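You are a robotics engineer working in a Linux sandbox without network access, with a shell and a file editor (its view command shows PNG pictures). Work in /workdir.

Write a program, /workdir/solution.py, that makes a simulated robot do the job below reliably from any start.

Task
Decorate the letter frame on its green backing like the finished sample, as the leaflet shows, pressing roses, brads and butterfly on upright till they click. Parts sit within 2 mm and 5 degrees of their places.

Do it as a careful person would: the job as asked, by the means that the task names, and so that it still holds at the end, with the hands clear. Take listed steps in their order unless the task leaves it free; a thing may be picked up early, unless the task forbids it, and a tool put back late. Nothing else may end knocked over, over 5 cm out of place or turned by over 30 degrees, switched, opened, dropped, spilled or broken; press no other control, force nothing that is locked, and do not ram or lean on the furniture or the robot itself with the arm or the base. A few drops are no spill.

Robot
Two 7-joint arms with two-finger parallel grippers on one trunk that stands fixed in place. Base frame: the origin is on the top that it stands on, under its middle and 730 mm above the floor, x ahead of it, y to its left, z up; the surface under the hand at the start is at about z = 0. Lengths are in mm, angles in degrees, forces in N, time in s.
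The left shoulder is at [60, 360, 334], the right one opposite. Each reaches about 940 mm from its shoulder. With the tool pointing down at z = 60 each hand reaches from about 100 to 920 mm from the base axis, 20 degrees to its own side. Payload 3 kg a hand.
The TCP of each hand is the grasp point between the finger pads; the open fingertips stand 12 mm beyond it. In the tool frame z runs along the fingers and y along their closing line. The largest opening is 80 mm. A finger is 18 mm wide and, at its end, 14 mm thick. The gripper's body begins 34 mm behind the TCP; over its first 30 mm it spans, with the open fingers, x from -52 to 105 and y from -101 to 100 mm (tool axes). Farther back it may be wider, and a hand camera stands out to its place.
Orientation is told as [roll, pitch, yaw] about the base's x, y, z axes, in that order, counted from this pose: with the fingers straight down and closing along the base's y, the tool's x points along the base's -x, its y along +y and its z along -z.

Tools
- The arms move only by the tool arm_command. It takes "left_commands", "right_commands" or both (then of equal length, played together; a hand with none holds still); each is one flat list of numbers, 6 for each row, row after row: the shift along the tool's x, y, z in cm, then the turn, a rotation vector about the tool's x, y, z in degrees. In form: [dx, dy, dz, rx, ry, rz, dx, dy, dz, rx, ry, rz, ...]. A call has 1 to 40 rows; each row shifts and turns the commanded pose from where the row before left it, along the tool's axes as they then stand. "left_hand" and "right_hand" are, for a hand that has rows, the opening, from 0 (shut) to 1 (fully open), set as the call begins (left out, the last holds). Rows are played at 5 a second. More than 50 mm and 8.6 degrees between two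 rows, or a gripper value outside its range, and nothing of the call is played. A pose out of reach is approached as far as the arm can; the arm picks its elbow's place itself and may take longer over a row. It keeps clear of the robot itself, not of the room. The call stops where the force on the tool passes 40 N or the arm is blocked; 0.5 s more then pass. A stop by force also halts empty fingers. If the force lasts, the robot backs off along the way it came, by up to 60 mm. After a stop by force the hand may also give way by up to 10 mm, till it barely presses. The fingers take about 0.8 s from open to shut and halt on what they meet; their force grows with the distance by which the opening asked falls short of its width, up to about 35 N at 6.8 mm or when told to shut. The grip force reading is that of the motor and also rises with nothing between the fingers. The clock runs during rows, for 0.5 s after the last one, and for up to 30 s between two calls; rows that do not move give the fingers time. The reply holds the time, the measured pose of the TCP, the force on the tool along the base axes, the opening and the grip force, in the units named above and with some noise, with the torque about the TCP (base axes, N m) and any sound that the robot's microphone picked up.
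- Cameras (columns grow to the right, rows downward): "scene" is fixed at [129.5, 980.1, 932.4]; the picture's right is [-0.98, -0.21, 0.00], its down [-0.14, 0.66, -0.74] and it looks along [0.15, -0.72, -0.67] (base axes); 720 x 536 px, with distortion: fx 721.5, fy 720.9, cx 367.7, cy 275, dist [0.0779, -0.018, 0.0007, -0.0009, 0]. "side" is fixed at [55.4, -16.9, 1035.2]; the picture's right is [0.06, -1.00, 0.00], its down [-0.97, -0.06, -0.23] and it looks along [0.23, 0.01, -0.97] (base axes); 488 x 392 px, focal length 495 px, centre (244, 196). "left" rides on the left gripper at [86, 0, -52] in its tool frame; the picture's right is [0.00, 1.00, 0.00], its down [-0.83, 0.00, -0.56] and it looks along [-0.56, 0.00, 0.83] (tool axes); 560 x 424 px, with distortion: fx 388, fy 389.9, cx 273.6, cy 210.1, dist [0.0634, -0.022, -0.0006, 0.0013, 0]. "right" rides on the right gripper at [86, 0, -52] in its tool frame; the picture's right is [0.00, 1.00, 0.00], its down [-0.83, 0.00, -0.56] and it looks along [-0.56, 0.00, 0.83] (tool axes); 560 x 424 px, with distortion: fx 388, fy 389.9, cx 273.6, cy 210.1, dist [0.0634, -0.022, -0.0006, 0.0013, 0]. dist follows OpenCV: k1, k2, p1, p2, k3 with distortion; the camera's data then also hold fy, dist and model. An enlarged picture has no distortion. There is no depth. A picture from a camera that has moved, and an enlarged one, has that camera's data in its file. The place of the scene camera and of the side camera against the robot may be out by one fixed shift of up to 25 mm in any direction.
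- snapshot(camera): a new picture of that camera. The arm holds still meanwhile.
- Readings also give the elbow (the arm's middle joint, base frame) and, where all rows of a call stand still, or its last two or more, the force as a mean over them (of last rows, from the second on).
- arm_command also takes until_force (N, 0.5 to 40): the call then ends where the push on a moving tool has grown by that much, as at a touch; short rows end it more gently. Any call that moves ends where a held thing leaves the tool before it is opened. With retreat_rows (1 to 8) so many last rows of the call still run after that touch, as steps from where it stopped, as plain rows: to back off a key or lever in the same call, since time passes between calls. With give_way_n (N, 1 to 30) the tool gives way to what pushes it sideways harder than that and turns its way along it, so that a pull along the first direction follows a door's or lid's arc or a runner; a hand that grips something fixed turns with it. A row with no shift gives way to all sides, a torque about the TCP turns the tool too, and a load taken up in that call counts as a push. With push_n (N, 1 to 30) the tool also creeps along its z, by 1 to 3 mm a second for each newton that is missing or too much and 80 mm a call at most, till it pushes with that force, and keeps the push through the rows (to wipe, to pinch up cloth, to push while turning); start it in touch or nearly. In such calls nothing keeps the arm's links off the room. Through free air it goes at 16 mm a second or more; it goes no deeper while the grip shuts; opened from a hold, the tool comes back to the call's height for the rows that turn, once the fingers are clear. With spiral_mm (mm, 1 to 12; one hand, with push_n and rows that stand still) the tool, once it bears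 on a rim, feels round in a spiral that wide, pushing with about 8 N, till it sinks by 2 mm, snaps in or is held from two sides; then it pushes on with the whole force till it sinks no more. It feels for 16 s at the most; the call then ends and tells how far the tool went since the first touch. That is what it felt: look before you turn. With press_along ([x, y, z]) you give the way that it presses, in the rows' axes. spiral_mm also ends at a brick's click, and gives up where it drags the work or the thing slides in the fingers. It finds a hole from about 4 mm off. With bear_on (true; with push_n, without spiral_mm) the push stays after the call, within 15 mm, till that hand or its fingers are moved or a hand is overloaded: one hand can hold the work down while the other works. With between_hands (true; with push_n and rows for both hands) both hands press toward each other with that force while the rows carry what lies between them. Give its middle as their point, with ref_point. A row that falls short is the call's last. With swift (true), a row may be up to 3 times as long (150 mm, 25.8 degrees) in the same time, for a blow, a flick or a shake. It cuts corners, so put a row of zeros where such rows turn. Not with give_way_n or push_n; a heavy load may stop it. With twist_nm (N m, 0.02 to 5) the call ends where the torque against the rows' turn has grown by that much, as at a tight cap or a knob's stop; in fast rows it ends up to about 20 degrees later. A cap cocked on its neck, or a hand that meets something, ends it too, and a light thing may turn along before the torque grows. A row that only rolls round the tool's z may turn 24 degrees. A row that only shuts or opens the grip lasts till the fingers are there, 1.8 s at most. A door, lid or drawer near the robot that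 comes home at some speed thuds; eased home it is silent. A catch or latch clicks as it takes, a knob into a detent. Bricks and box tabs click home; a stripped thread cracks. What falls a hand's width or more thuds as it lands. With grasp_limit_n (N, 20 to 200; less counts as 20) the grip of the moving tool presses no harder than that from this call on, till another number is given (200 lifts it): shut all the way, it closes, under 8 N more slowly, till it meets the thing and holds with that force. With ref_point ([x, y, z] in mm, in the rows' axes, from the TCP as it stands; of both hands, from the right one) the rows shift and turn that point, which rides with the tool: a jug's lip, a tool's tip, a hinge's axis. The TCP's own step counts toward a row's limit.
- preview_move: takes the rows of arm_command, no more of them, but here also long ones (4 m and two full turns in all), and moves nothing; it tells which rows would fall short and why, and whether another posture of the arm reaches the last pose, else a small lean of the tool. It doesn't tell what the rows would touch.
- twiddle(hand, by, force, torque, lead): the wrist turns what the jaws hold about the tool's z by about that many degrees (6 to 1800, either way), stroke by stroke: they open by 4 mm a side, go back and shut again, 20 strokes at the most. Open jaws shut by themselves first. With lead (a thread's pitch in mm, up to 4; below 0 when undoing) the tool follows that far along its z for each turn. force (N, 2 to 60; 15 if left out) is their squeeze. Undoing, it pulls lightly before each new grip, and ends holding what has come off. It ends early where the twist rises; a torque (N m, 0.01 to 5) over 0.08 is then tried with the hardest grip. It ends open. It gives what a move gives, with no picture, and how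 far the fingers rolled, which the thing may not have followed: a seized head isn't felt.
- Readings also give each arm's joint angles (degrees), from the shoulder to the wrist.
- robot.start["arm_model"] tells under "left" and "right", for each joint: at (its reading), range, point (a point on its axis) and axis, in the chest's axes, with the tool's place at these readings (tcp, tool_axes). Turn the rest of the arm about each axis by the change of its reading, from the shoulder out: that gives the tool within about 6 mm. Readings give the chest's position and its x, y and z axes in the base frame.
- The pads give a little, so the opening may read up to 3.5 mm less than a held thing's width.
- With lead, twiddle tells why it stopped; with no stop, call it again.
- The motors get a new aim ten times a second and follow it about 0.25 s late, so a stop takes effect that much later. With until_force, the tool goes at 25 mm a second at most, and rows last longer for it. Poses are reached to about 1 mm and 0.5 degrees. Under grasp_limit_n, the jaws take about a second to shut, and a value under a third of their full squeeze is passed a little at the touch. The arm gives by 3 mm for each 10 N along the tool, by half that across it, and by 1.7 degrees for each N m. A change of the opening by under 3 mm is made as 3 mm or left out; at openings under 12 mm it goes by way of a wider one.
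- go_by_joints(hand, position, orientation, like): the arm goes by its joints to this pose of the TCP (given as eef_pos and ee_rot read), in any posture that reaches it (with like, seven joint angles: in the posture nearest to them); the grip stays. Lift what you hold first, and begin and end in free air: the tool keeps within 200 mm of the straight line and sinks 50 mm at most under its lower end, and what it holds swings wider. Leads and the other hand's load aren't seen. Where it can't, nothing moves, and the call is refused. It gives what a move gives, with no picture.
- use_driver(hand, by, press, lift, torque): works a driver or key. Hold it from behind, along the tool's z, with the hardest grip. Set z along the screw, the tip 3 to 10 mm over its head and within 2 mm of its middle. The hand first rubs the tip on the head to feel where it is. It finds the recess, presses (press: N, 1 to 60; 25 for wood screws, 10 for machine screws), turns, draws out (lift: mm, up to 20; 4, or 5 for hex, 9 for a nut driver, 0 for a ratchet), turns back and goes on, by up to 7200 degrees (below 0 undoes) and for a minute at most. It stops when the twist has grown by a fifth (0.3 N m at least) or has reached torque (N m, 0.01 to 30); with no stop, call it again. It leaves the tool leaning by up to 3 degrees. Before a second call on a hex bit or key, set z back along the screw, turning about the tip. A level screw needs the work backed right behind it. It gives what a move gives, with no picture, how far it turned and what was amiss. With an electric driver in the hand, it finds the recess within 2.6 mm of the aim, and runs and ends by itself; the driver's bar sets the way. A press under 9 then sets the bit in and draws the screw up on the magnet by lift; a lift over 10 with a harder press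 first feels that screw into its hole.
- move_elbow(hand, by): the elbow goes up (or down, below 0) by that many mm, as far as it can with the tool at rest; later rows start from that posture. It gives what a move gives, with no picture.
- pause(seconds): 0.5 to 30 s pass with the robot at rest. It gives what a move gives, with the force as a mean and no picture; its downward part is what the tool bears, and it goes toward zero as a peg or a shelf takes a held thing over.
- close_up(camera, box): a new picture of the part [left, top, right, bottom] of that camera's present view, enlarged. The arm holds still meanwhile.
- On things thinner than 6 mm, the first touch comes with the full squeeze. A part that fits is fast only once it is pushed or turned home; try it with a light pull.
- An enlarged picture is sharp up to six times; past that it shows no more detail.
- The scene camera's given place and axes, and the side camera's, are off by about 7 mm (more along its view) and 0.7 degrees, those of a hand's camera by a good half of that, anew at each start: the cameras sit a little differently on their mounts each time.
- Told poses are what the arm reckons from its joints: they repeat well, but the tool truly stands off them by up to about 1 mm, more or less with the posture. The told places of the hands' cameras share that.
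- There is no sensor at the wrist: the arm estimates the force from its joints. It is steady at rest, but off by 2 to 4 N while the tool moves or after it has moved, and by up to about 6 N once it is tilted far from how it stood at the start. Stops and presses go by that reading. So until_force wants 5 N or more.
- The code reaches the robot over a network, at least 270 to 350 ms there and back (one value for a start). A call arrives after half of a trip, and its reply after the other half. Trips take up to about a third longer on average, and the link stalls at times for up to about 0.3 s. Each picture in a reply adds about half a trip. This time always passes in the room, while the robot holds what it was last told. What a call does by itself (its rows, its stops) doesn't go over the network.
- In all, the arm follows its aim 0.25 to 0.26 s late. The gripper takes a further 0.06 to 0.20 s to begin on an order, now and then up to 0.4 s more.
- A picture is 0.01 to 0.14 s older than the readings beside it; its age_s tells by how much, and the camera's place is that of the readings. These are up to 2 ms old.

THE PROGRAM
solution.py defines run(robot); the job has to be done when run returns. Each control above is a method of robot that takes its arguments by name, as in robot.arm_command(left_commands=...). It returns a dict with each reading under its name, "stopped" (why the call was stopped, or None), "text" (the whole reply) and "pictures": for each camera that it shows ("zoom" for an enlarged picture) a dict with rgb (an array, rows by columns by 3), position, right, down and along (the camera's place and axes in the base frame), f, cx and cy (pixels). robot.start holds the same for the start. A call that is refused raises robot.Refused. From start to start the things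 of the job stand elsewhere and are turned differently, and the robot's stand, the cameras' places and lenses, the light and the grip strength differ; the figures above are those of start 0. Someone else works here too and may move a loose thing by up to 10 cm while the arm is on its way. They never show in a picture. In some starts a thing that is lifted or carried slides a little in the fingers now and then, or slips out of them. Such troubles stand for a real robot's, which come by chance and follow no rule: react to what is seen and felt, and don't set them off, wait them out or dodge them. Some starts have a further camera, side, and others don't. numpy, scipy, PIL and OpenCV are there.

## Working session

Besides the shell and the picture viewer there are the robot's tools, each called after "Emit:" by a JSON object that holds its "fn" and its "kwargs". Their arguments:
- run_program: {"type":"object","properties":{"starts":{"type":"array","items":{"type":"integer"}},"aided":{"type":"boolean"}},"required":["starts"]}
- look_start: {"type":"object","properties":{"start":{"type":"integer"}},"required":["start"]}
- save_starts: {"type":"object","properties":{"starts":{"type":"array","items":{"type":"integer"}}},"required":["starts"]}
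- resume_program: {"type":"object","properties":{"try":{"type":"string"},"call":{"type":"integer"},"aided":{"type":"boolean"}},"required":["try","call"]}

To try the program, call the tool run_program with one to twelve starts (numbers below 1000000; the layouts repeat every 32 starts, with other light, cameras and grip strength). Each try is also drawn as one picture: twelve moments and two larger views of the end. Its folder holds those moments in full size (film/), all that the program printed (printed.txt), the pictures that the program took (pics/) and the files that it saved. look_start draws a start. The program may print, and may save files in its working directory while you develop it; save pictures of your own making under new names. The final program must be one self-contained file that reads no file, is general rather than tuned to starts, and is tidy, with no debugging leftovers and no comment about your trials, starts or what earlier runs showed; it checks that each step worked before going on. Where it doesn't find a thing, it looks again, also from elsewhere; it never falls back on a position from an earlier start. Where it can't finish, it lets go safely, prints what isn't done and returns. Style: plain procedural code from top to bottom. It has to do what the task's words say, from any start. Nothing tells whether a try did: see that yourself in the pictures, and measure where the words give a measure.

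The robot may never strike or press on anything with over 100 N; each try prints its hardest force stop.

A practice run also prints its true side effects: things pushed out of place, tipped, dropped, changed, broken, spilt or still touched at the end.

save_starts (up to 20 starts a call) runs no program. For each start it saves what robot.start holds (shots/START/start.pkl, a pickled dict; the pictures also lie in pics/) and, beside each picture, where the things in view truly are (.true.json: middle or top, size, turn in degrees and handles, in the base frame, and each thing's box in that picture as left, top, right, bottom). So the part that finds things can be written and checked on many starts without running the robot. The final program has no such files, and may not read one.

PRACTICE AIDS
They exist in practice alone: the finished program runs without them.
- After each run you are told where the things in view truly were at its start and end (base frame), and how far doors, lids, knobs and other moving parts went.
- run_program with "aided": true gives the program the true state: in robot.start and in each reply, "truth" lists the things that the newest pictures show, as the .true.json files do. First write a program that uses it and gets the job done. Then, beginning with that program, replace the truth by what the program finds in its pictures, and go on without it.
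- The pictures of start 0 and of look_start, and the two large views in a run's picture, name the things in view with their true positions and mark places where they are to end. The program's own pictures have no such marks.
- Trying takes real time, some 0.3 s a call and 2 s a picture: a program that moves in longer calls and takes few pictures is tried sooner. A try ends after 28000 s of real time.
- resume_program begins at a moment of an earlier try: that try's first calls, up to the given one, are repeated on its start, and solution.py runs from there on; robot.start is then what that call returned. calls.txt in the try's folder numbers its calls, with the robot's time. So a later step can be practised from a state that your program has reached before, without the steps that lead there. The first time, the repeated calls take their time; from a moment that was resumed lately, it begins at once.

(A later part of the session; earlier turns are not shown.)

```bash
cd /workdir; cat src/20_motion.py src/45_fitting.py src/30_pictures.py; cat lg.sh
```

```text
# ---------------------------------------------------------------- moving

CRUISE_FLOOR = 44.0
STILL = [0.0] * 6
MOST_ROWS = 40


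class Setback(Exception):
    """A step did not come off; the caller looks again and tries anew."""


def pose(job, hand):
    """The tool's measured place and axes."""
    turned = Rotation.from_euler("xyz", job.now[hand + "_ee_rot"], degrees=True).as_matrix()
    return job.now[hand + "_eef_pos"] + job.bias[hand], turned @ DOWN


def joints_now(job, hand):
    return np.array(job.now[hand + "_joint angles"], float)


def opening_now(job, hand):
    return job.now[hand + "_opening"]


def forget(job, part):
    job.loose = [other for other in job.loose if other is not part]


def lose(job, part, where):
    """Notes that a part is no longer where it was, and where to look for it first."""
    forget(job, part)
    job.lost_at = np.r_[where[:2], 0]


def command(job, hand, control, arguments):
    """Runs a control of the robot, listens for a part clicking on or popping off, and notices if the held part has gone."""
    try:
        job.now = control(**arguments)
    except job.robot.Refused as refusal:
        raise Setback(f"the arm refused a move: {refusal}") from None
    stopped, part = job.now["stopped"], job.held
    for sound in re.findall("snap|click|pop", " ".join(re.findall("heard.*", job.now["text"]))):
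        job.clicked = sound != "pop"
    if stopped or "out of reach" in job.now["text"] or norm(pose(job, hand)[0] - job.aim[hand][0]) > 20:
        job.aim[hand] = pose(job, hand)
    if part and hand == job.hand:
        opening, squeeze = opening_now(job, hand), job.now[hand + "_finger_force"]
        if "left the tool" in str(stopped) or opening < 4 or opening < part.grip - 0.5 and squeeze < 1:
            job.held, job.load[hand] = None, NO_LOAD
            lose(job, part, pose(job, hand)[0])
            raise Setback(f"the {part.kind} has slipped out of the fingers")
    return stopped


def play(job, hand, rows, opening=None, **options):
    """One arm_command for one hand; gives the reason if it was stopped."""
    options[hand + "_commands"] = [float(v) for row in rows for v in row]
    if opening is not None:
        options[hand + "_hand"] = float(np.clip(opening / 80, 0, 1))
    return command(job, hand, job.robot.arm_command, options)


def slide(job, hand, legs, rest=0, **options):
    """Moves the tool along straight legs, each given by the place and axes at its end and a speed."""
    rows = []
    for p, R, speed in legs:
        p0, R0 = job.aim[hand]
        spin = twist_of(R0.T @ R)
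        count = int(np.ceil(max(norm(p - p0) / (0.2 * speed), norm(spin) / 8, 1)))
        rows += [np.r_[(R0 @ twist(spin * i / count)).T @ (p - p0) / count / 10, spin / count] for i in range(count)]
        job.aim[hand] = (p, R)
    rows += [STILL] * rest
    while len(rows) > MOST_ROWS:
        aim, first, rows = job.aim[hand], rows[:MOST_ROWS], rows[MOST_ROWS:]
        if play(job, hand, first, **options):
            return job.now["stopped"]
        job.aim[hand] = aim
    return play(job, hand, rows, **options)


def move(job, hand, p, R, **options):
    """A straight move through free air that has to arrive."""
    if slide(job, hand, [(p, R, 150)], 1, **options) or norm(pose(job, hand)[0] - p) > 4:
        raise Setback("the arm did not get to its place")


def between(a, b, step=4.0):
    return np.linspace(a, b, int(abs(b - a).max() / step) + 2)


def way_is_free(job, hand, a, b, needed):
    return clearance(job, hand, between(a, b), CRUISE_FLOOR - needed, joints_now(job, OTHER[hand])).min() >= needed


def find_way(job, hand, start, goal):
    """Postures to pass through from start to goal, all clear of the room and the robot."""
    other = joints_now(job, OTHER[hand])
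    most = clearance(job, hand, np.array([start, goal]), 0, other).min()
    for needed in (min(20, most - 2), min(8, most - 5)):
        if way_is_free(job, hand, start, goal, needed):
            return [goal]
        share = job.random.uniform(0, 1, (600, 1))
        vias = start + share * (goal - start) + job.random.normal(0, 1, (600, 7)) * job.random.uniform(3, 35, (600, 1))
        vias += job.random.uniform(0, 1, (600, 1)) ** 2 * (REST - vias) * [1, 1, 1, 1, 0, 1, 0]
        vias = np.clip(vias, JOINT_LOW + 8, JOINT_HIGH - 8)
        vias = vias[clearance(job, hand, vias, CRUISE_FLOOR, other) > 25]
        vias = vias[np.argsort(norm(vias - start, axis=1) + norm(vias - goal, axis=1))][:120]
        outward, inward = [], []
        for via in vias:
            leaves, arrives = way_is_free(job, hand, start, via, needed), way_is_free(job, hand, via, goal, needed)
            if leaves and arrives:
                return [via, goal]
            if leaves or arrives:
                (outward if leaves else inward).append(via)
        for a in outward[:6]:
            for b in inward[:6]:
                if way_is_free(job, hand, a, b, needed):
                    return [a, b, goal]
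    raise Setback("there is no free way for the arm")


def reach_by_joints(job, hand, p, R, posture):
    """Sends the arm by its joints to a pose; tells whether the controller took the order."""
    angles, before = Rotation.from_matrix(R @ DOWN).as_euler("xyz", degrees=True), job.now
    try:
        command(job, hand, job.robot.go_by_joints, {
            "hand": hand, "position": (p - job.bias[hand]).tolist(), "orientation": angles.tolist(), "like": posture.tolist()})
    except Setback:
        if job.now is not before:
            raise
        return False
    job.aim[hand] = pose(job, hand) if job.now["stopped"] else (p, R)
    return True


def swing(job, hand, goal, target=None):
    """Takes the arm to a posture, in legs short enough to keep to the checked way.

    Where the controller will not go by the joints, the tool follows the same way by rows.
    """
    stops = [joints_now(job, hand)]
    for corner in find_way(job, hand, stops[0], goal):
        stops += list(between(stops[-1], corner, 75.0)[1:])
    for before, stop in zip(stops, stops[1:]):
        origins, axes = link_frames(hand, between(before, stop, 10.0)[1:])
        legs = [(p, R, 180) for p, R in zip(origins[:, 7], axes[:, 7])]
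        if target and stop is stops[-1]:
            legs[-1] = (*target, 180)
        p, R, _ = legs[-1]
        if not reach_by_joints(job, hand, p, R, stop):
            slide(job, hand, legs, 1)
        if job.now["stopped"] or norm(pose(job, hand)[0] - p) > 8:
            raise Setback("the arm was stopped on its way")


def park(job, hand):
    if abs(joints_now(job, hand) - REST).max() > 5:
        swing(job, hand, REST)


def best_posture(job, hand, p, R, near, floor=0.0, pull=1.0, opening=80.0):
    """The easiest posture for a tool pose, with a liking for those near a given one; and its cost."""
    J = postures(hand, p, R)
    if not len(J):
        return None, np.inf
    free = clearance(job, hand, J, floor, opening=opening)
    cost = strain(hand, J) + 6 * np.maximum(1 - free / 25, 0) ** 2 + 8 * np.maximum(3 - free, 0)
    cost += pull * (norm(J - near, axis=1) / 150) ** 2
    return J[np.argmin(cost)], cost.min()


def go_to(job, hand, p, R, posture):
    """Takes the tool through free air to a pose, after getting the other arm out of the way."""
    park(job, OTHER[hand])
    job.hand = hand
    swing(job, hand, posture, (p, R))
    play(job, hand, [STILL])
# ---------------------------------------------------------------- fitting forms to pictures

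FINE_STEPS = (0.8, 0.6, 0.6, 0.4, 0.4, 0.3, 0.3)


def paint(canvas, shape, pixels, value=1):
    """Fills a part's picture, given where its points fall."""
    fine = np.int32(np.clip(pixels, -4000, 4000) * 16)
    for span, convex in shape.pieces:
        cv2.fillPoly(canvas, [cv2.convexHull(fine[span]) if convex else fine[span]], value, shift=4)
    return canvas


def expected_edges(view, shape, p, R, detail=260):
    """The edges that a part shows in a picture: pixels, normals and depths. A large board shows only its top's lines."""
    facing = unit(view.position - p) @ R[:, 2]
    lines = carried(shape.top if facing > 0.3 else shape.under if facing < -0.15 else shape.top[:0], p, R)
    if shape.radius > 100:
        marks, across, scale = traced(view, carried(shape.top, p, R))
        return marks, across, view.f / scale
    points = shape.cloud @ R.T + p
    pixels = project(view, points)
    zoom = (detail - 6) / np.ptp(pixels, axis=0).max()
    corner = pixels.min(0) - 3 / zoom
    canvas = paint(np.zeros((detail, detail), np.uint8), shape, (pixels - corner) * zoom)
    contour = max(cv2.findContours(canvas, cv2.RETR_EXTERNAL, cv2.CHAIN_APPROX_NONE)[0], key=len)[:, 0] / zoom + corner
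    near = contour[(np.arange(0, len(contour), 2 + detail // 60)[:, None] + np.arange(-3, 4)) % len(contour)]
    rim, normals = near[:, 2:5].mean(1), unit(near[:, 4:].sum(1) - near[:, :3].sum(1))[:, ::-1] * [-1, 1]
    nearest = ((pixels * pixels).sum(1) - 2 * rim @ pixels.T).argmin(1)
    marks, across, _ = traced(view, lines)
    depths = (np.r_[points[nearest], lines[:, :3]] - view.position) @ view.axes[2]
    return np.r_[rim, marks], np.r_[normals, across], np.maximum(depths, 1)


def edge_worth(view, steepness):
    return steepness ** 2 / (steepness ** 2 + view.grain ** 2)


def nearby_edges(view, pixels, normals, scale, spread):
    """The offset in mm from each expected point to the edges near it, and how well one of them suits (0 to 1)."""
    offsets = np.linspace(-2.6, 2.6, 15 + 2 * int(6 * spread)) * spread
    profile = edge_profiles(view, pixels, normals, scale, offsets)
    before, here, after = profile[:, :-2], profile[:, 1:-1], profile[:, 2:]
    crest = (here > before) & (here >= after)
    places = offsets[1:-1] + crest * (offsets[1] - offsets[0]) * (after - before) / (4 * here - 2 * before - 2 * after + 1e-9)
    weights = crest * edge_worth(view, here) * np.exp(-0.5 * (places / spread) ** 2)
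    pull = weights * np.sqrt(here) + 1e-12
    return (pull * places).sum(1) / pull.sum(1), weights.max(1)


def refine(views, shape, p, R, firmness, spreads=(1.5, 1.5, 1, 1, 0.6, 0.6, 0.4, 0.4, 0.3, 0.3)):
    """Moves a part's pose until its edges lie on those of the pictures; gives the pose and the share of edges found.

    Firmness tells how strongly its middle's x, y, z and its three turns keep to where they began.
    """
    middle = first_middle = p + R @ shape.middle
    first_axes, hold = R, np.diag(np.square(firmness))
    for spread in spreads:
        stiffness, push, found = hold.copy(), hold @ np.r_[first_middle - middle, twist_of(first_axes @ R.T)], []
        for view in views:
            pixels, normals, depths = expected_edges(view, shape, middle - R @ shape.middle, R)
            scale = view.f / depths
            offsets, worth = nearby_edges(view, pixels, normals, scale, max(spread, 1.2 / scale.mean()))
            seen = in_picture(view, pixels) & ~behind_fingers(view, pixels)
            rays = np.c_[(pixels - view.centre) / view.f, np.ones(len(pixels))]
            across = np.c_[normals, -(normals * rays[:, :2]).sum(1)] @ view.axes
            arms = view.position + depths[:, None] * rays @ view.axes - middle
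            slopes = np.c_[across, np.radians(np.cross(arms, across))]
            weighted = slopes.T * seen * worth / (worth + 0.25)
            stiffness, push = stiffness + weighted @ slopes, push + weighted @ offsets
            found.append(worth[seen].sum() / max(seen.sum(), min(0.3 * len(seen), 60)))
        step = np.linalg.solve(stiffness + np.diag([0.3, 0.3, 0.3, 0.003, 0.003, 0.003]), push)
        middle, R = middle + step[:3], twist(step[3:]) @ R
    return middle - R @ shape.middle, R, np.mean(found)
# ---------------------------------------------------------------- pictures

CAMERA_PLACE = np.array([86.0, 0.0, -52.0])
CAMERA_AXES = np.array([[0, 1, 0], [-1, 0, 0], [0, 0, 1]]) @ turn(1, 34.26)
FINGER_BLOCKS = [(-0.3, 15.5, -10, 13), (8, 22, -22, -6), (13, 29, -40, -16)]


def view_of(picture, fix, cast, tcp, opening):
    """A picture with its camera's corrected place, the slopes of its colours and what the fingers hide."""
    R = np.array([picture[k] for k in ("right", "down", "along")], float).T @ CAMERA_AXES
    view = SimpleNamespace(rgb=picture["rgb"], f=picture["f"], centre=np.array([picture["cx"], picture["cy"]]),
                           tool=(tcp, R), opening=opening, cast=cast, directions=None)
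    view.tones = cv2.GaussianBlur(np.log(view.rgb.astype(np.float32) + 20), (0, 0), 0.9)
    view.slopes = [cv2.Sobel(view.tones, -1, dx, 1 - dx, scale=1 / 8) for dx in (1, 0)]
    view.grain = 0.008 + 1.5 * np.median(norm(view.slopes[0], axis=2))
    correct(view, fix)
    view.hidden = np.zeros(view.rgb.shape[:2], np.uint8)
    for side in (-1, 1):
        for inner, outer, back, front in FINGER_BLOCKS:
            block = [(x, side * (opening / 2 + y), z) for x in (-10, 10) for y in (inner, outer) for z in (back, front)]
            cv2.fillConvexPoly(view.hidden, cv2.convexHull(project(view, block @ R.T + tcp).astype(np.int32)), 1)
    return view


def correct(view, fix):
    """Applies a camera's mounting error: a shift and a turn, both in its own axes."""
    p, R = view.tool
    view.position = p + R @ (CAMERA_PLACE + fix[:3] @ CAMERA_AXES)
    view.axes = twist(fix[3:]).T @ CAMERA_AXES @ R.T


def project(view, points):
    q = (points - view.position) @ view.axes.T
    return q[..., :2] / np.maximum(q[..., 2:], 1) * view.f + view.centre


def on_level(view, pixels, z):
    """Where the rays through these pixels meet a level plane."""
    rays = (pixels - view.centre) / view.f @ view.axes[:2] + view.axes[2]
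    return view.position + rays * (z - view.position[2]) / rays[..., 2:]


def sample(image, pixels):
    """The image's values at a table of pixel places; zero outside it."""
    return cv2.remap(image, pixels.astype(np.float32), None, cv2.INTER_LINEAR)


def in_picture(view, pixels, margin=2):
    return ((pixels > margin) & (pixels < np.array(view.rgb.shape[1::-1]) - 1 - margin)).all(-1)


def photograph(job, hand, point=None, size=None):
    """A picture by a hand's camera: its whole view, or enlarged to show so many mm round a point."""
    box = np.array([0.0, 0, 560, 420])
    if point is not None:
        p, R = pose(job, hand)
        q = CAMERA_AXES @ (R.T @ (point - p) - CAMERA_PLACE)
        lens, fix = job.robot.start["pictures"][hand], job.fix[hand]
        q = twist(fix[3:]).T @ (q - fix[:3])
        half = np.clip(size / 2 * lens["f"] / q[2], 35, 210) * np.array([4 / 3, 1])
        middle = np.clip(q[:2] / q[2] * lens["f"] + [lens["cx"], lens["cy"]], half, [560, 424] - half)
        box = np.clip(np.r_[middle - half, middle + half], 0, [560, 424, 560, 424])
    picture = job.robot.close_up(camera=hand, box=box.tolist())["pictures"]["zoom"]
    return view_of(picture, job.fix[hand], job.cast[hand], pose(job, hand)[0], opening_now(job, hand))


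def viewpoint(point, yaw, lean, slant, distance):
    """The tool's pose from which its camera sees a point from that far, slanted that much from the vertical."""
    R = tool_axes(yaw, lean)
    return point + distance * turn(2, yaw) @ turn(1, -slant) @ UP - R @ CAMERA_PLACE, R


def stand_to_see(job, hands, point, stances, yaws=range(0, 360, 30)):
    """Takes a camera to the handiest of these stances (lean, slant, distance; the first is liked best)."""
    choices = []
    for hand in hands:
        for rank, stance in enumerate(stances):
            for yaw in yaws:
                p, R = viewpoint(point, yaw, *stance)
                if min(room_distance(job, p), column_distance(hand, p)) > 15:
                    J, cost = best_posture(job, hand, p, R, joints_now(job, hand), CRUISE_FLOOR)
                    choices.append((cost + 1.5 * rank, hand, yaw, J, p, R))
            if choices and min(c[0] for c in choices) < 1.5 * rank + 2.5:
                break
    for cost, hand, yaw, J, p, R in sorted(choices, key=lambda c: c[0])[:6]:
        if cost < 20:
            try:
                go_to(job, hand, p, R, J)
                return hand, yaw
            except Setback as trouble:
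                print(f"Trying another viewpoint: {trouble}")
    raise Setback("no viewpoint can be reached")
#!/bin/bash
# lg.sh run 'from-pattern' nlines [skip]
awk -v pat="$2" '$0~pat{f=1} f' /workdir/runs/*$1/log.txt | grep -v '^ident.*None' | sed 's/hardest press[^:]*: [0-9]* N//;s/stops so far: [0-9]*\(, the hardest at [0-9]* N\)\?//;s/; the commanded pose is now the measured one//;s/\.0\([],]\)/\1/g;s/(the readings are from after the stop)//;s/  */ /g' | tail -n +$((${4:-0}+1)) | head -$3 | cut -c1-${W:-230}
```

```bash
cd /workdir; cat src/60_planning.py src/50_spotting.py
```

```text
# ---------------------------------------------------------------- choosing a grip

HOVER, STATION = 45.0, 130.0
LEANS = (0, 25, 45, 54, -11, -22)


def way_out(R):
    """The direction in which open fingers leave a part: upward, within the plane of their pads."""
    return R @ unit((UP @ R - [0, 0, 1]) * [1, 0, 1])


def station(p, R):
    """The tool's place from which the camera looks down on a grip."""
    return p + STATION * way_out(R) - 15 * R[:, 0]


def hand_boxes(width, opening):
    """Boxes, in the tool's axes and to one side, that cover a finger between shut and open, and the gripper's body."""
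    near, far = width / 2, opening / 2
    return np.array([[(-9, near, -10), (9, far + 14, 12)], [(-10, near + 8, -22), (10, far + 22, -6)],
                     [(-10, near + 13, -40), (10, far + 29, -16)], [(-24, 0, -110), (24, 101, -34)],
                     [(-52, 0, -75), (-24, 17, -44.5)], [(66, 0, -75), (106, 21, -33)]])


def ground_gap(job, p, R, width, opening):
    """How far the hand's lowest corner stays over whatever surface lies under it."""
    boxes = hand_boxes(width, opening)
    corners = np.array([(x, side * y, z) for low, high in boxes for x in (low[0], high[0])
                        for y in np.linspace(low[1], high[1], 3) for z in (high[2],) for side in (1, -1)]) @ R.T + p
    return (corners[:, 2] - level_at(job, corners, 1.0)).min()


def obstacles(job, but):
    """Points on all parts but one, and on the frame's pegs."""
    parts = [part for part in job.loose + seated_parts(job)[1:] if part is not but]
    points = [np.r_[SHAPES[part.kind].cloud[::2], SHAPES[part.kind].top[::2, :3]] @ part.R.T + part.p for part in parts]
    frame = job.seats[0].part
    return np.concatenate(points + [np.array(FRAME_PEGS) @ frame.R.T + frame.p if frame else np.zeros((0, 3))])


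def part_gap(points, p, R, width, opening):
    """How near the hand comes to these points, at a grip and on its way there."""
    points = points[(points[:, 2] > p[2] - 20) & (norm(points[:, :2] - p[:2], axis=1) < 130)]
    q = (points - p - np.array([0, 12, 24])[:, None, None] * way_out(R)) @ R
    q[..., 1] = abs(q[..., 1])
    return min(box_distance(q, low, high).min(initial=20.0) for low, high in hand_boxes(width, opening))


def crowding(gap):
    return 10 * max(1 - gap / 5, 0) ** 2 + 25 * (gap < 0.7)


def levelled(R):
    return twist(unit(np.cross(R[:, 2], UP)) * tilt_of(R)) @ R


def grips_on(part):
    """Every way to grip a part where it lies: the tool's pose, the width, how far it may be raised, and whether it is square."""
    spec, tilt = KINDS[part.kind], tilt_of(part.R)
    for u, v, angle, width, drawback in spec.grips:
        for flip, lean in ((flip, lean) for flip in (-90, 90) for lean in LEANS):
            if spec.waist and tilt > 13:
                R = tool_axes(heading(part.R[:, 2]) + angle + flip, lean)
                across = spec.shape.cloud @ part.R.T @ R[:, 1] if angle != 90 else np.array([-width, width]) / 2
                middle = part.p + spec.waist * part.R[:, 2]
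                middle += R[:, 1] * ((across.min() + across.max()) / 2 - (middle - part.p) @ R[:, 1])
                yield SimpleNamespace(p=middle - R @ (-3, 0, 8), R=R, width=np.ptp(across), spare=3.0, square=False, cost=2.0 * (angle != 90))
                continue
            for axes in [part.R, levelled(part.R)] if tilt > 13 else [part.R]:
                R, square = axes @ tool_axes(angle + flip, lean), lean == 0 and tilt <= 13 and not drawback
                level = spec.tips[1] if square else spec.tips[0]
                p = part.p + part.R @ (u, v, level) - R @ (-9 * np.clip(lean / 35, -1, 1), 0, FINGERTIP)
                yield SimpleNamespace(p=p, R=R, width=width, spare=spec.tips[2] - level, square=square, cost=drawback + 3.0 * (axes is not part.R))


def held_as(part, p, R):
    """A part's pose in the axes of a tool at this pose."""
    return (part.p - p) @ R, R.T @ part.R


def tool_for(hold, p, R):
    """The tool's pose that brings a part, held like this, to a pose."""
    return p - R @ hold[1].T @ hold[0], R @ hold[1].T


def seat_pose(job, seat):
    base = job.backing if seat.base == "backing" else job.seats[0].part
    return base.p + base.R @ seat.place, base.R


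def righting(axis):
    """The lean that stands a held part up best, given its axis in the tool's axes, and the tilt that remains."""
    lean = np.clip(wrap(np.degrees(np.arctan2(axis[0], -axis[2])) - 15) + 15, -22, 52)
    return lean, np.degrees(np.arccos(np.clip(tool_axes(0, lean)[2] @ axis, -1, 1)))


def reach_cost(job, hand, p, R, width, near=REST):
    """How hard it is for an arm to work at a pose and at its station; and the posture for the station."""
    J, cost = best_posture(job, hand, p, R, near, -40, 0.3, width + 9)
    if cost > 100:
        return np.inf, None
    J, above = best_posture(job, hand, station(p, R), R, J, 0, 6, width + 9)
    return cost + above / 2, J


def alike(plan, hand, grip, degrees):
    return plan.hand == hand and np.trace(grip.R @ plan.R.T) > 1 + 2 * np.cos(np.radians(degrees))


def best_plan(job, part, seat, liked=None):
    """The best hand and grip to take a part straight to its seat, or else to a free spot where it will lie better."""
    points, goal = obstacles(job, part), seat_pose(job, seat)
    grips = []
    for grip in grips_on(part):
        places = [grip.p + shift * grip.R[:, 0] for shift in ((0, 4, -4) if grip.square and KINDS[part.kind].waist else (0,))]
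        lifts = [max(0.8 - ground_gap(job, p, grip.R, grip.width, grip.width + 9), 0) for p in places]
        lift, index = min(lifts), np.argmin(lifts)
        grip.p = places[index] + lift * UP
        grip.cost += (index > 0) + lift / 2 + 20 * max(lift - grip.spare, 0)
        if grip.cost < 60:
            grip.cost += crowding(part_gap(points, grip.p, grip.R, grip.width, grip.width + 9))
            grips.append(grip)
    plans = []
    for grip in grips:
        hold = held_as(part, grip.p, grip.R)
        for hand in job.calibrated:
            failures = sum(alike(failed, hand, grip, 12) and norm(failed.p - grip.p) < 12 for failed in job.failures)
            cost = grip.cost + (hand != job.hand) + 10 * failures - 4 * bool(liked and alike(liked, hand, grip, 25))
            plans.append(SimpleNamespace(**{**vars(grip), "cost": cost + 18 + 6 * seat.detours + righting(hold[1][:, 2])[1] / 3}, hand=hand, turns=None))
            for spin in range(0, 360, KINDS[part.kind].period if part.kind == "collar" else 30 if part.kind == "pearl" else 360):
                if grip.square:
                    p, R = tool_for(hold, goal[0], goal[1] @ turn(2, spin))
                    plans.append(SimpleNamespace(**{**vars(grip), "cost": cost}, hand=hand, turns=turn(2, spin), goal=(p, R)))
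    best = SimpleNamespace(cost=160.0)
    for plan in sorted(plans, key=lambda plan: plan.cost):
        if plan.turns is not None and plan.cost < best.cost:
            plan.cost += crowding(part_gap(points, *plan.goal, plan.width, plan.width + 5))
        if plan.turns is not None and plan.cost < best.cost:
            plan.cost += reach_cost(job, plan.hand, *plan.goal, plan.width)[0]
        if plan.cost < best.cost:
            cost, plan.posture = reach_cost(job, plan.hand, plan.p, plan.R, plan.width)
            plan.cost += cost
            best = min(best, plan, key=lambda plan: plan.cost)
    if best.cost >= 160:
        lose(job, part, part.p)
        raise Setback(f"there is no way to grip the {part.kind}")
    return best


def free_spot(job, hand, part, hold, width):
    """The tool's pose for laying a held part down, as upright as may be, where both hands get at it well."""
    shape, lean = SHAPES[part.kind], righting(hold[1][:, 2])[0]
    points = obstacles(job, part)
    spots = np.array([(u, v, -8) for u in range(-330, 331, 15) for v in range(-150, 121, 15)]) @ job.backing.R.T + job.backing.p
    rim = spots[:, None] + np.c_[circle(min(shape.radius, 110) + 22, count=16), np.zeros(16)]
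    uneven = (level_at(job, rim) != 6).mean(1) + (level_at(job, spots) != 6)
    room = np.min([norm(spots - other.p, axis=1) - SHAPES[other.kind].radius for other in job.loose if other is not part]
                  + [np.full(len(spots), 200.0)], 0) - shape.radius
    from_feet = np.min([column_distance(side, spots) for side in HANDS] + [room_distance(job, spots) + 40], 0)
    costs = 60 * uneven + np.maximum(50 - room, 0) / 2 + np.maximum(130 - from_feet, 0) / 8 + norm(spots - middle_of(part), axis=1) / 200
    choices = []
    for index in np.argsort(costs)[:12:2]:
        for yaw in range(0, 360, 30):
            R = tool_axes(yaw, lean)
            p = resting(shape, R @ hold[1], spots[index]) - R @ hold[0]
            p = p + UP * max(1.0 - ground_gap(job, p, R, width, width + 9), 0.3)
            cost, J = reach_cost(job, hand, p, R, width, joints_now(job, hand))
            choices.append((cost + costs[index] + crowding(part_gap(points, p, R, width, width + 9)), p, R, J))
    cost, p, R, J = min(choices, key=lambda choice: choice[0])
    if J is None:
        raise Setback("there is no free spot within reach")
    return p, R, J
# ---------------------------------------------------------------- telling which part lies how

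def direction_maps(view):
    """For eight directions of an edge's normal, how good such an edge is at each pixel."""
    if view.directions is None:
        gx, gy = view.slopes
        xx, xy, yy = ((a * b).sum(2) for a, b in ((gx, gx), (gx, gy), (gy, gy)))
        worth = edge_worth(view, np.sqrt(xx + yy)) * (view.hidden == 0)
        cos, sin = (xx - yy) / (xx + yy + 1e-9), 2 * xy / (xx + yy + 1e-9)
        view.directions = [np.float32(worth * (0.5 + 0.5 * (cos * np.cos(a) + sin * np.sin(a))) ** 4) for a in np.arange(8) * np.pi / 4]
    return view.directions


def resting(shape, R, point):
    """The origin of a part that is turned like this and rests with its middle over a point of a level surface."""
    p = point - R @ shape.middle
    p[2] = point[2] - (shape.cloud @ R[2]).min()
    return p


def scan(view, shape, turns, point, reach, keep=3):
    """The likeliest poses of a part that rests within reach of a point, turned in one of these ways."""
    scale = view.f / ((point - view.position) @ view.axes[2])
    cell = max(scale * (0.3 + shape.radius / 24), 1.0)
    span, pad = int(reach * scale / cell) + 1, int((reach + 1.5 * shape.radius + 20) * scale / cell) + 3
    corner = project(view, point) - pad * cell
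    width = np.ones((int(cell * 0.8) * 2 + 1,) * 2, np.uint8)
    shrink = np.array([[cell, 0, corner[0]], [0, cell, corner[1]]])
    maps = [cv2.warpAffine(cv2.dilate(m, width), shrink, (2 * pad, 2 * pad), flags=cv2.WARP_INVERSE_MAP) for m in direction_maps(view)]
    maps = np.array([cv2.GaussianBlur(m, (0, 0), 0.6) - 0.7 * cv2.blur(m, (9, 9)) for m in maps])
    windows = np.lib.stride_tricks.sliding_window_view(maps, (2 * span + 1,) * 2, (1, 2))
    ranked = []
    for R in turns:
        p = resting(shape, R, point)
        pixels, normals, _ = expected_edges(view, shape, p, R, 70)
        x, y = np.clip(np.rint((pixels - corner) / cell).astype(int) - span, 0, windows.shape[1] - 1).T
        votes = windows[np.rint(heading(normals.T) / 22.5).astype(int) % 8, y, x].mean(0)
        shift = (np.array(np.unravel_index(votes.argmax(), votes.shape))[::-1] - span) * cell
        middle = p + R @ shape.middle
        ranked.append((votes.max(), p + on_level(view, project(view, middle) + shift, middle[2]) - middle, R))
    return [(p, R) for _, p, R in sorted(ranked, key=lambda r: -r[0])[:keep]]


def ways_to_lie(kind, tipped):
    """The turns in which a kind of part may rest: on its underside, or tipped over."""
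    spec = KINDS[kind]
    if not tipped:
        return turn(2, np.arange(0, spec.period, np.clip(260 / spec.shape.radius, 3, 12)))
    return [turn(2, yaw) @ turn(0, tilt) @ turn(2, spin) for tilt in spec.tipped for yaw in range(0, 360, 15)
            for spin in range(0, 360, 20 if tilt < 80 else 360)]


def outline_of(view, shape, p, R):
    """A mask of where a part shows in a picture."""
    return paint(np.zeros_like(view.hidden), shape, project(view, shape.cloud @ R.T + p))


def without(view, parts, margin=2.0):
    """The same picture with these parts, and so many mm round them, counted as hidden."""
    hidden = view.hidden.copy()
    for part in parts:
        depth = (part.p - view.position) @ view.axes[2]
        if depth > 40:
            width = 2 * int(margin * view.f / depth + 0.5) + 1
            hidden |= cv2.dilate(outline_of(view, SHAPES[part.kind], part.p, part.R), np.ones((width, width), np.uint8))
    return SimpleNamespace(**{**vars(view), "hidden": hidden, "directions": None})


def tint_under(view, mask):
    """How much redder and how much bluer than green a picture is under a mask."""
    tone = np.log(np.add(cv2.mean(view.rgb, cv2.erode(mask, None) & ~view.hidden)[:3], 4))
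    return tone[::2] - tone[1] - view.cast


def appraise(view, kind, p, R):
    """A guess at a part, with the share of its edges that show, how far its colour is off, and its merit."""
    shape = SHAPES[kind]
    pixels, normals, depths = expected_edges(view, shape, p, R)
    scale = view.f / depths
    worth = nearby_edges(view, pixels, normals, scale, max(0.35, 1.2 / scale.mean()))[1]
    apart = norm(pixels[:, None] - pixels, axis=2) / scale.mean()
    length = 2.5 * (1 + shape.radius / 40) / np.exp(-0.5 * (apart / (1 + shape.radius / 40)) ** 2).sum(1)
    seen = length * (in_picture(view, pixels) & ~behind_fingers(view, pixels))
    off = norm(tint_under(view, outline_of(view, shape, p, R)) - KINDS[kind].tint)
    share = seen @ worth / max(seen.sum(), min(0.6 * length.sum(), 250))
    merit = seen.sum() * (share - 0.3 - 6 * max(off - 0.08, 0) ** 2)
    if len(shape.under) and unit(view.position - p) @ R[:, 2] < -0.45:
        merit -= 10 * max(0.6 - worth[-len(HOLE):].mean(), 0) / 0.6
    return SimpleNamespace(kind=kind, p=p, R=R, share=share, off=off, merit=merit)


def guess_near(view, kind, p, R):
    """The appraised pose in which a kind of part suits the picture best, starting from a rough one."""
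    first = 1 + SHAPES[kind].radius / 30
    p, R, _ = refine([view], SHAPES[kind], p, R, [0, 0, 1, 0.06, 0.06, 0], (first, first, 1, 1, 0.6, 0.6, 0.4, 0.3, 0.3))
    return appraise(view, kind, p, R)


def merit_of(part):
    return part.merit


def spot_frame(view):
    """The frame, found by its grey-blue colour even where only some of it shows; None if it is not there."""
    places, [(tones, seen)] = mosaic([view], on_level(view, view.centre, 14)[:2], (900, 900), 14, 3)
    tones = cv2.blur(tones, (3, 3))
    likeness = seen * np.clip(2 - norm(tones[..., ::2] - tones[..., 1:2] - view.cast - KINDS["frame"].tint, axis=2) / 0.08, -1, 1)
    cells = np.stack(np.meshgrid(*[np.arange(-150, 151, 3)] * 2, indexing="ij"), -1)
    matches = []
    for yaw in range(0, 180, 3):
        q = cells @ turn(2, yaw)[:2, :2]
        border = within(q, 164, 204) & ~within(q, 76, 112)
        match = cv2.filter2D(np.float32(likeness), -1, np.float32(1.3 * border - 0.3 * within(q, 194, 234)), borderType=0)
        matches.append((match.max(), yaw, places[np.unravel_index(match.argmax(), match.shape)] - 8 * UP))
    _, yaw, p = max(matches, key=lambda match: match[0])
    fits = [refine([view], SHAPES["frame"], p, turn(2, yaw + flip), [0, 0, 0.5, 0.5, 0.5, 0], (6, 5, 4, 3, 2, 1.5, 1, 1, 0.6, 0.4))
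            for flip in (0, 180)]
    best = max((appraise(view, "frame", p, R) for p, R, _ in fits), key=merit_of)
    return best if best.share > 0.55 and best.off < 0.2 and best.merit > 80 else None


def identify(view, kinds, point, reach):
    """The part of one of these kinds that lies within reach of a point; None if nothing suits."""
    def tried(kinds, tipped):
        return [guess_near(view, kind, p, R) for kind in kinds if KINDS[kind].tipped or not tipped
                for p, R in scan(view, SHAPES[kind], ways_to_lie(kind, tipped), point, reach + 0.7 * SHAPES[kind].radius)]

    best = max(tried(kinds, False), key=merit_of)
    sure = best.share > 0.7 and best.off < 0.15
    best = max([best] + tried([best.kind] if sure else kinds, True), key=merit_of)
    return best if best.share > 0.42 and best.merit > 13 else None


def measure(views, part):
    """Settles a part's pose from two pictures, trying the depths and turns that one picture leaves in doubt."""
    shape, middle = SHAPES[part.kind], middle_of(part)
    starts = [(middle + depth * unit(views[0].position - middle), part.R, FINE_STEPS) for depth in (0, 3, -3, 6, -6)]
    turns = [part.R]
    if "brad" in part.kind:
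        turns += [part.R @ turn(2, 180)]
    elif not KINDS[part.kind].waist:
        turns += [twist(12 * np.array(axis)) @ part.R for axis in ((1, 0, 0), (-1, 0, 0), (0, 1, 0), (0, -1, 0))]
    fits = []
    for start, R, steps in starts + [(middle, R, (2.5, 2, 1.5, 1) + FINE_STEPS) for R in turns]:
        p, R, _ = refine(views, shape, start - R @ shape.middle, R, [0, 0, 0.1, 0.02, 0.02, 0], steps)
        fits.append([appraise(view, part.kind, p, R) for view in views])
    best = max(fits, key=lambda fit: sum(map(merit_of, fit)))
    part.p, part.R = best[0].p, best[0].R
    return np.mean([guess.share for guess in best])
```

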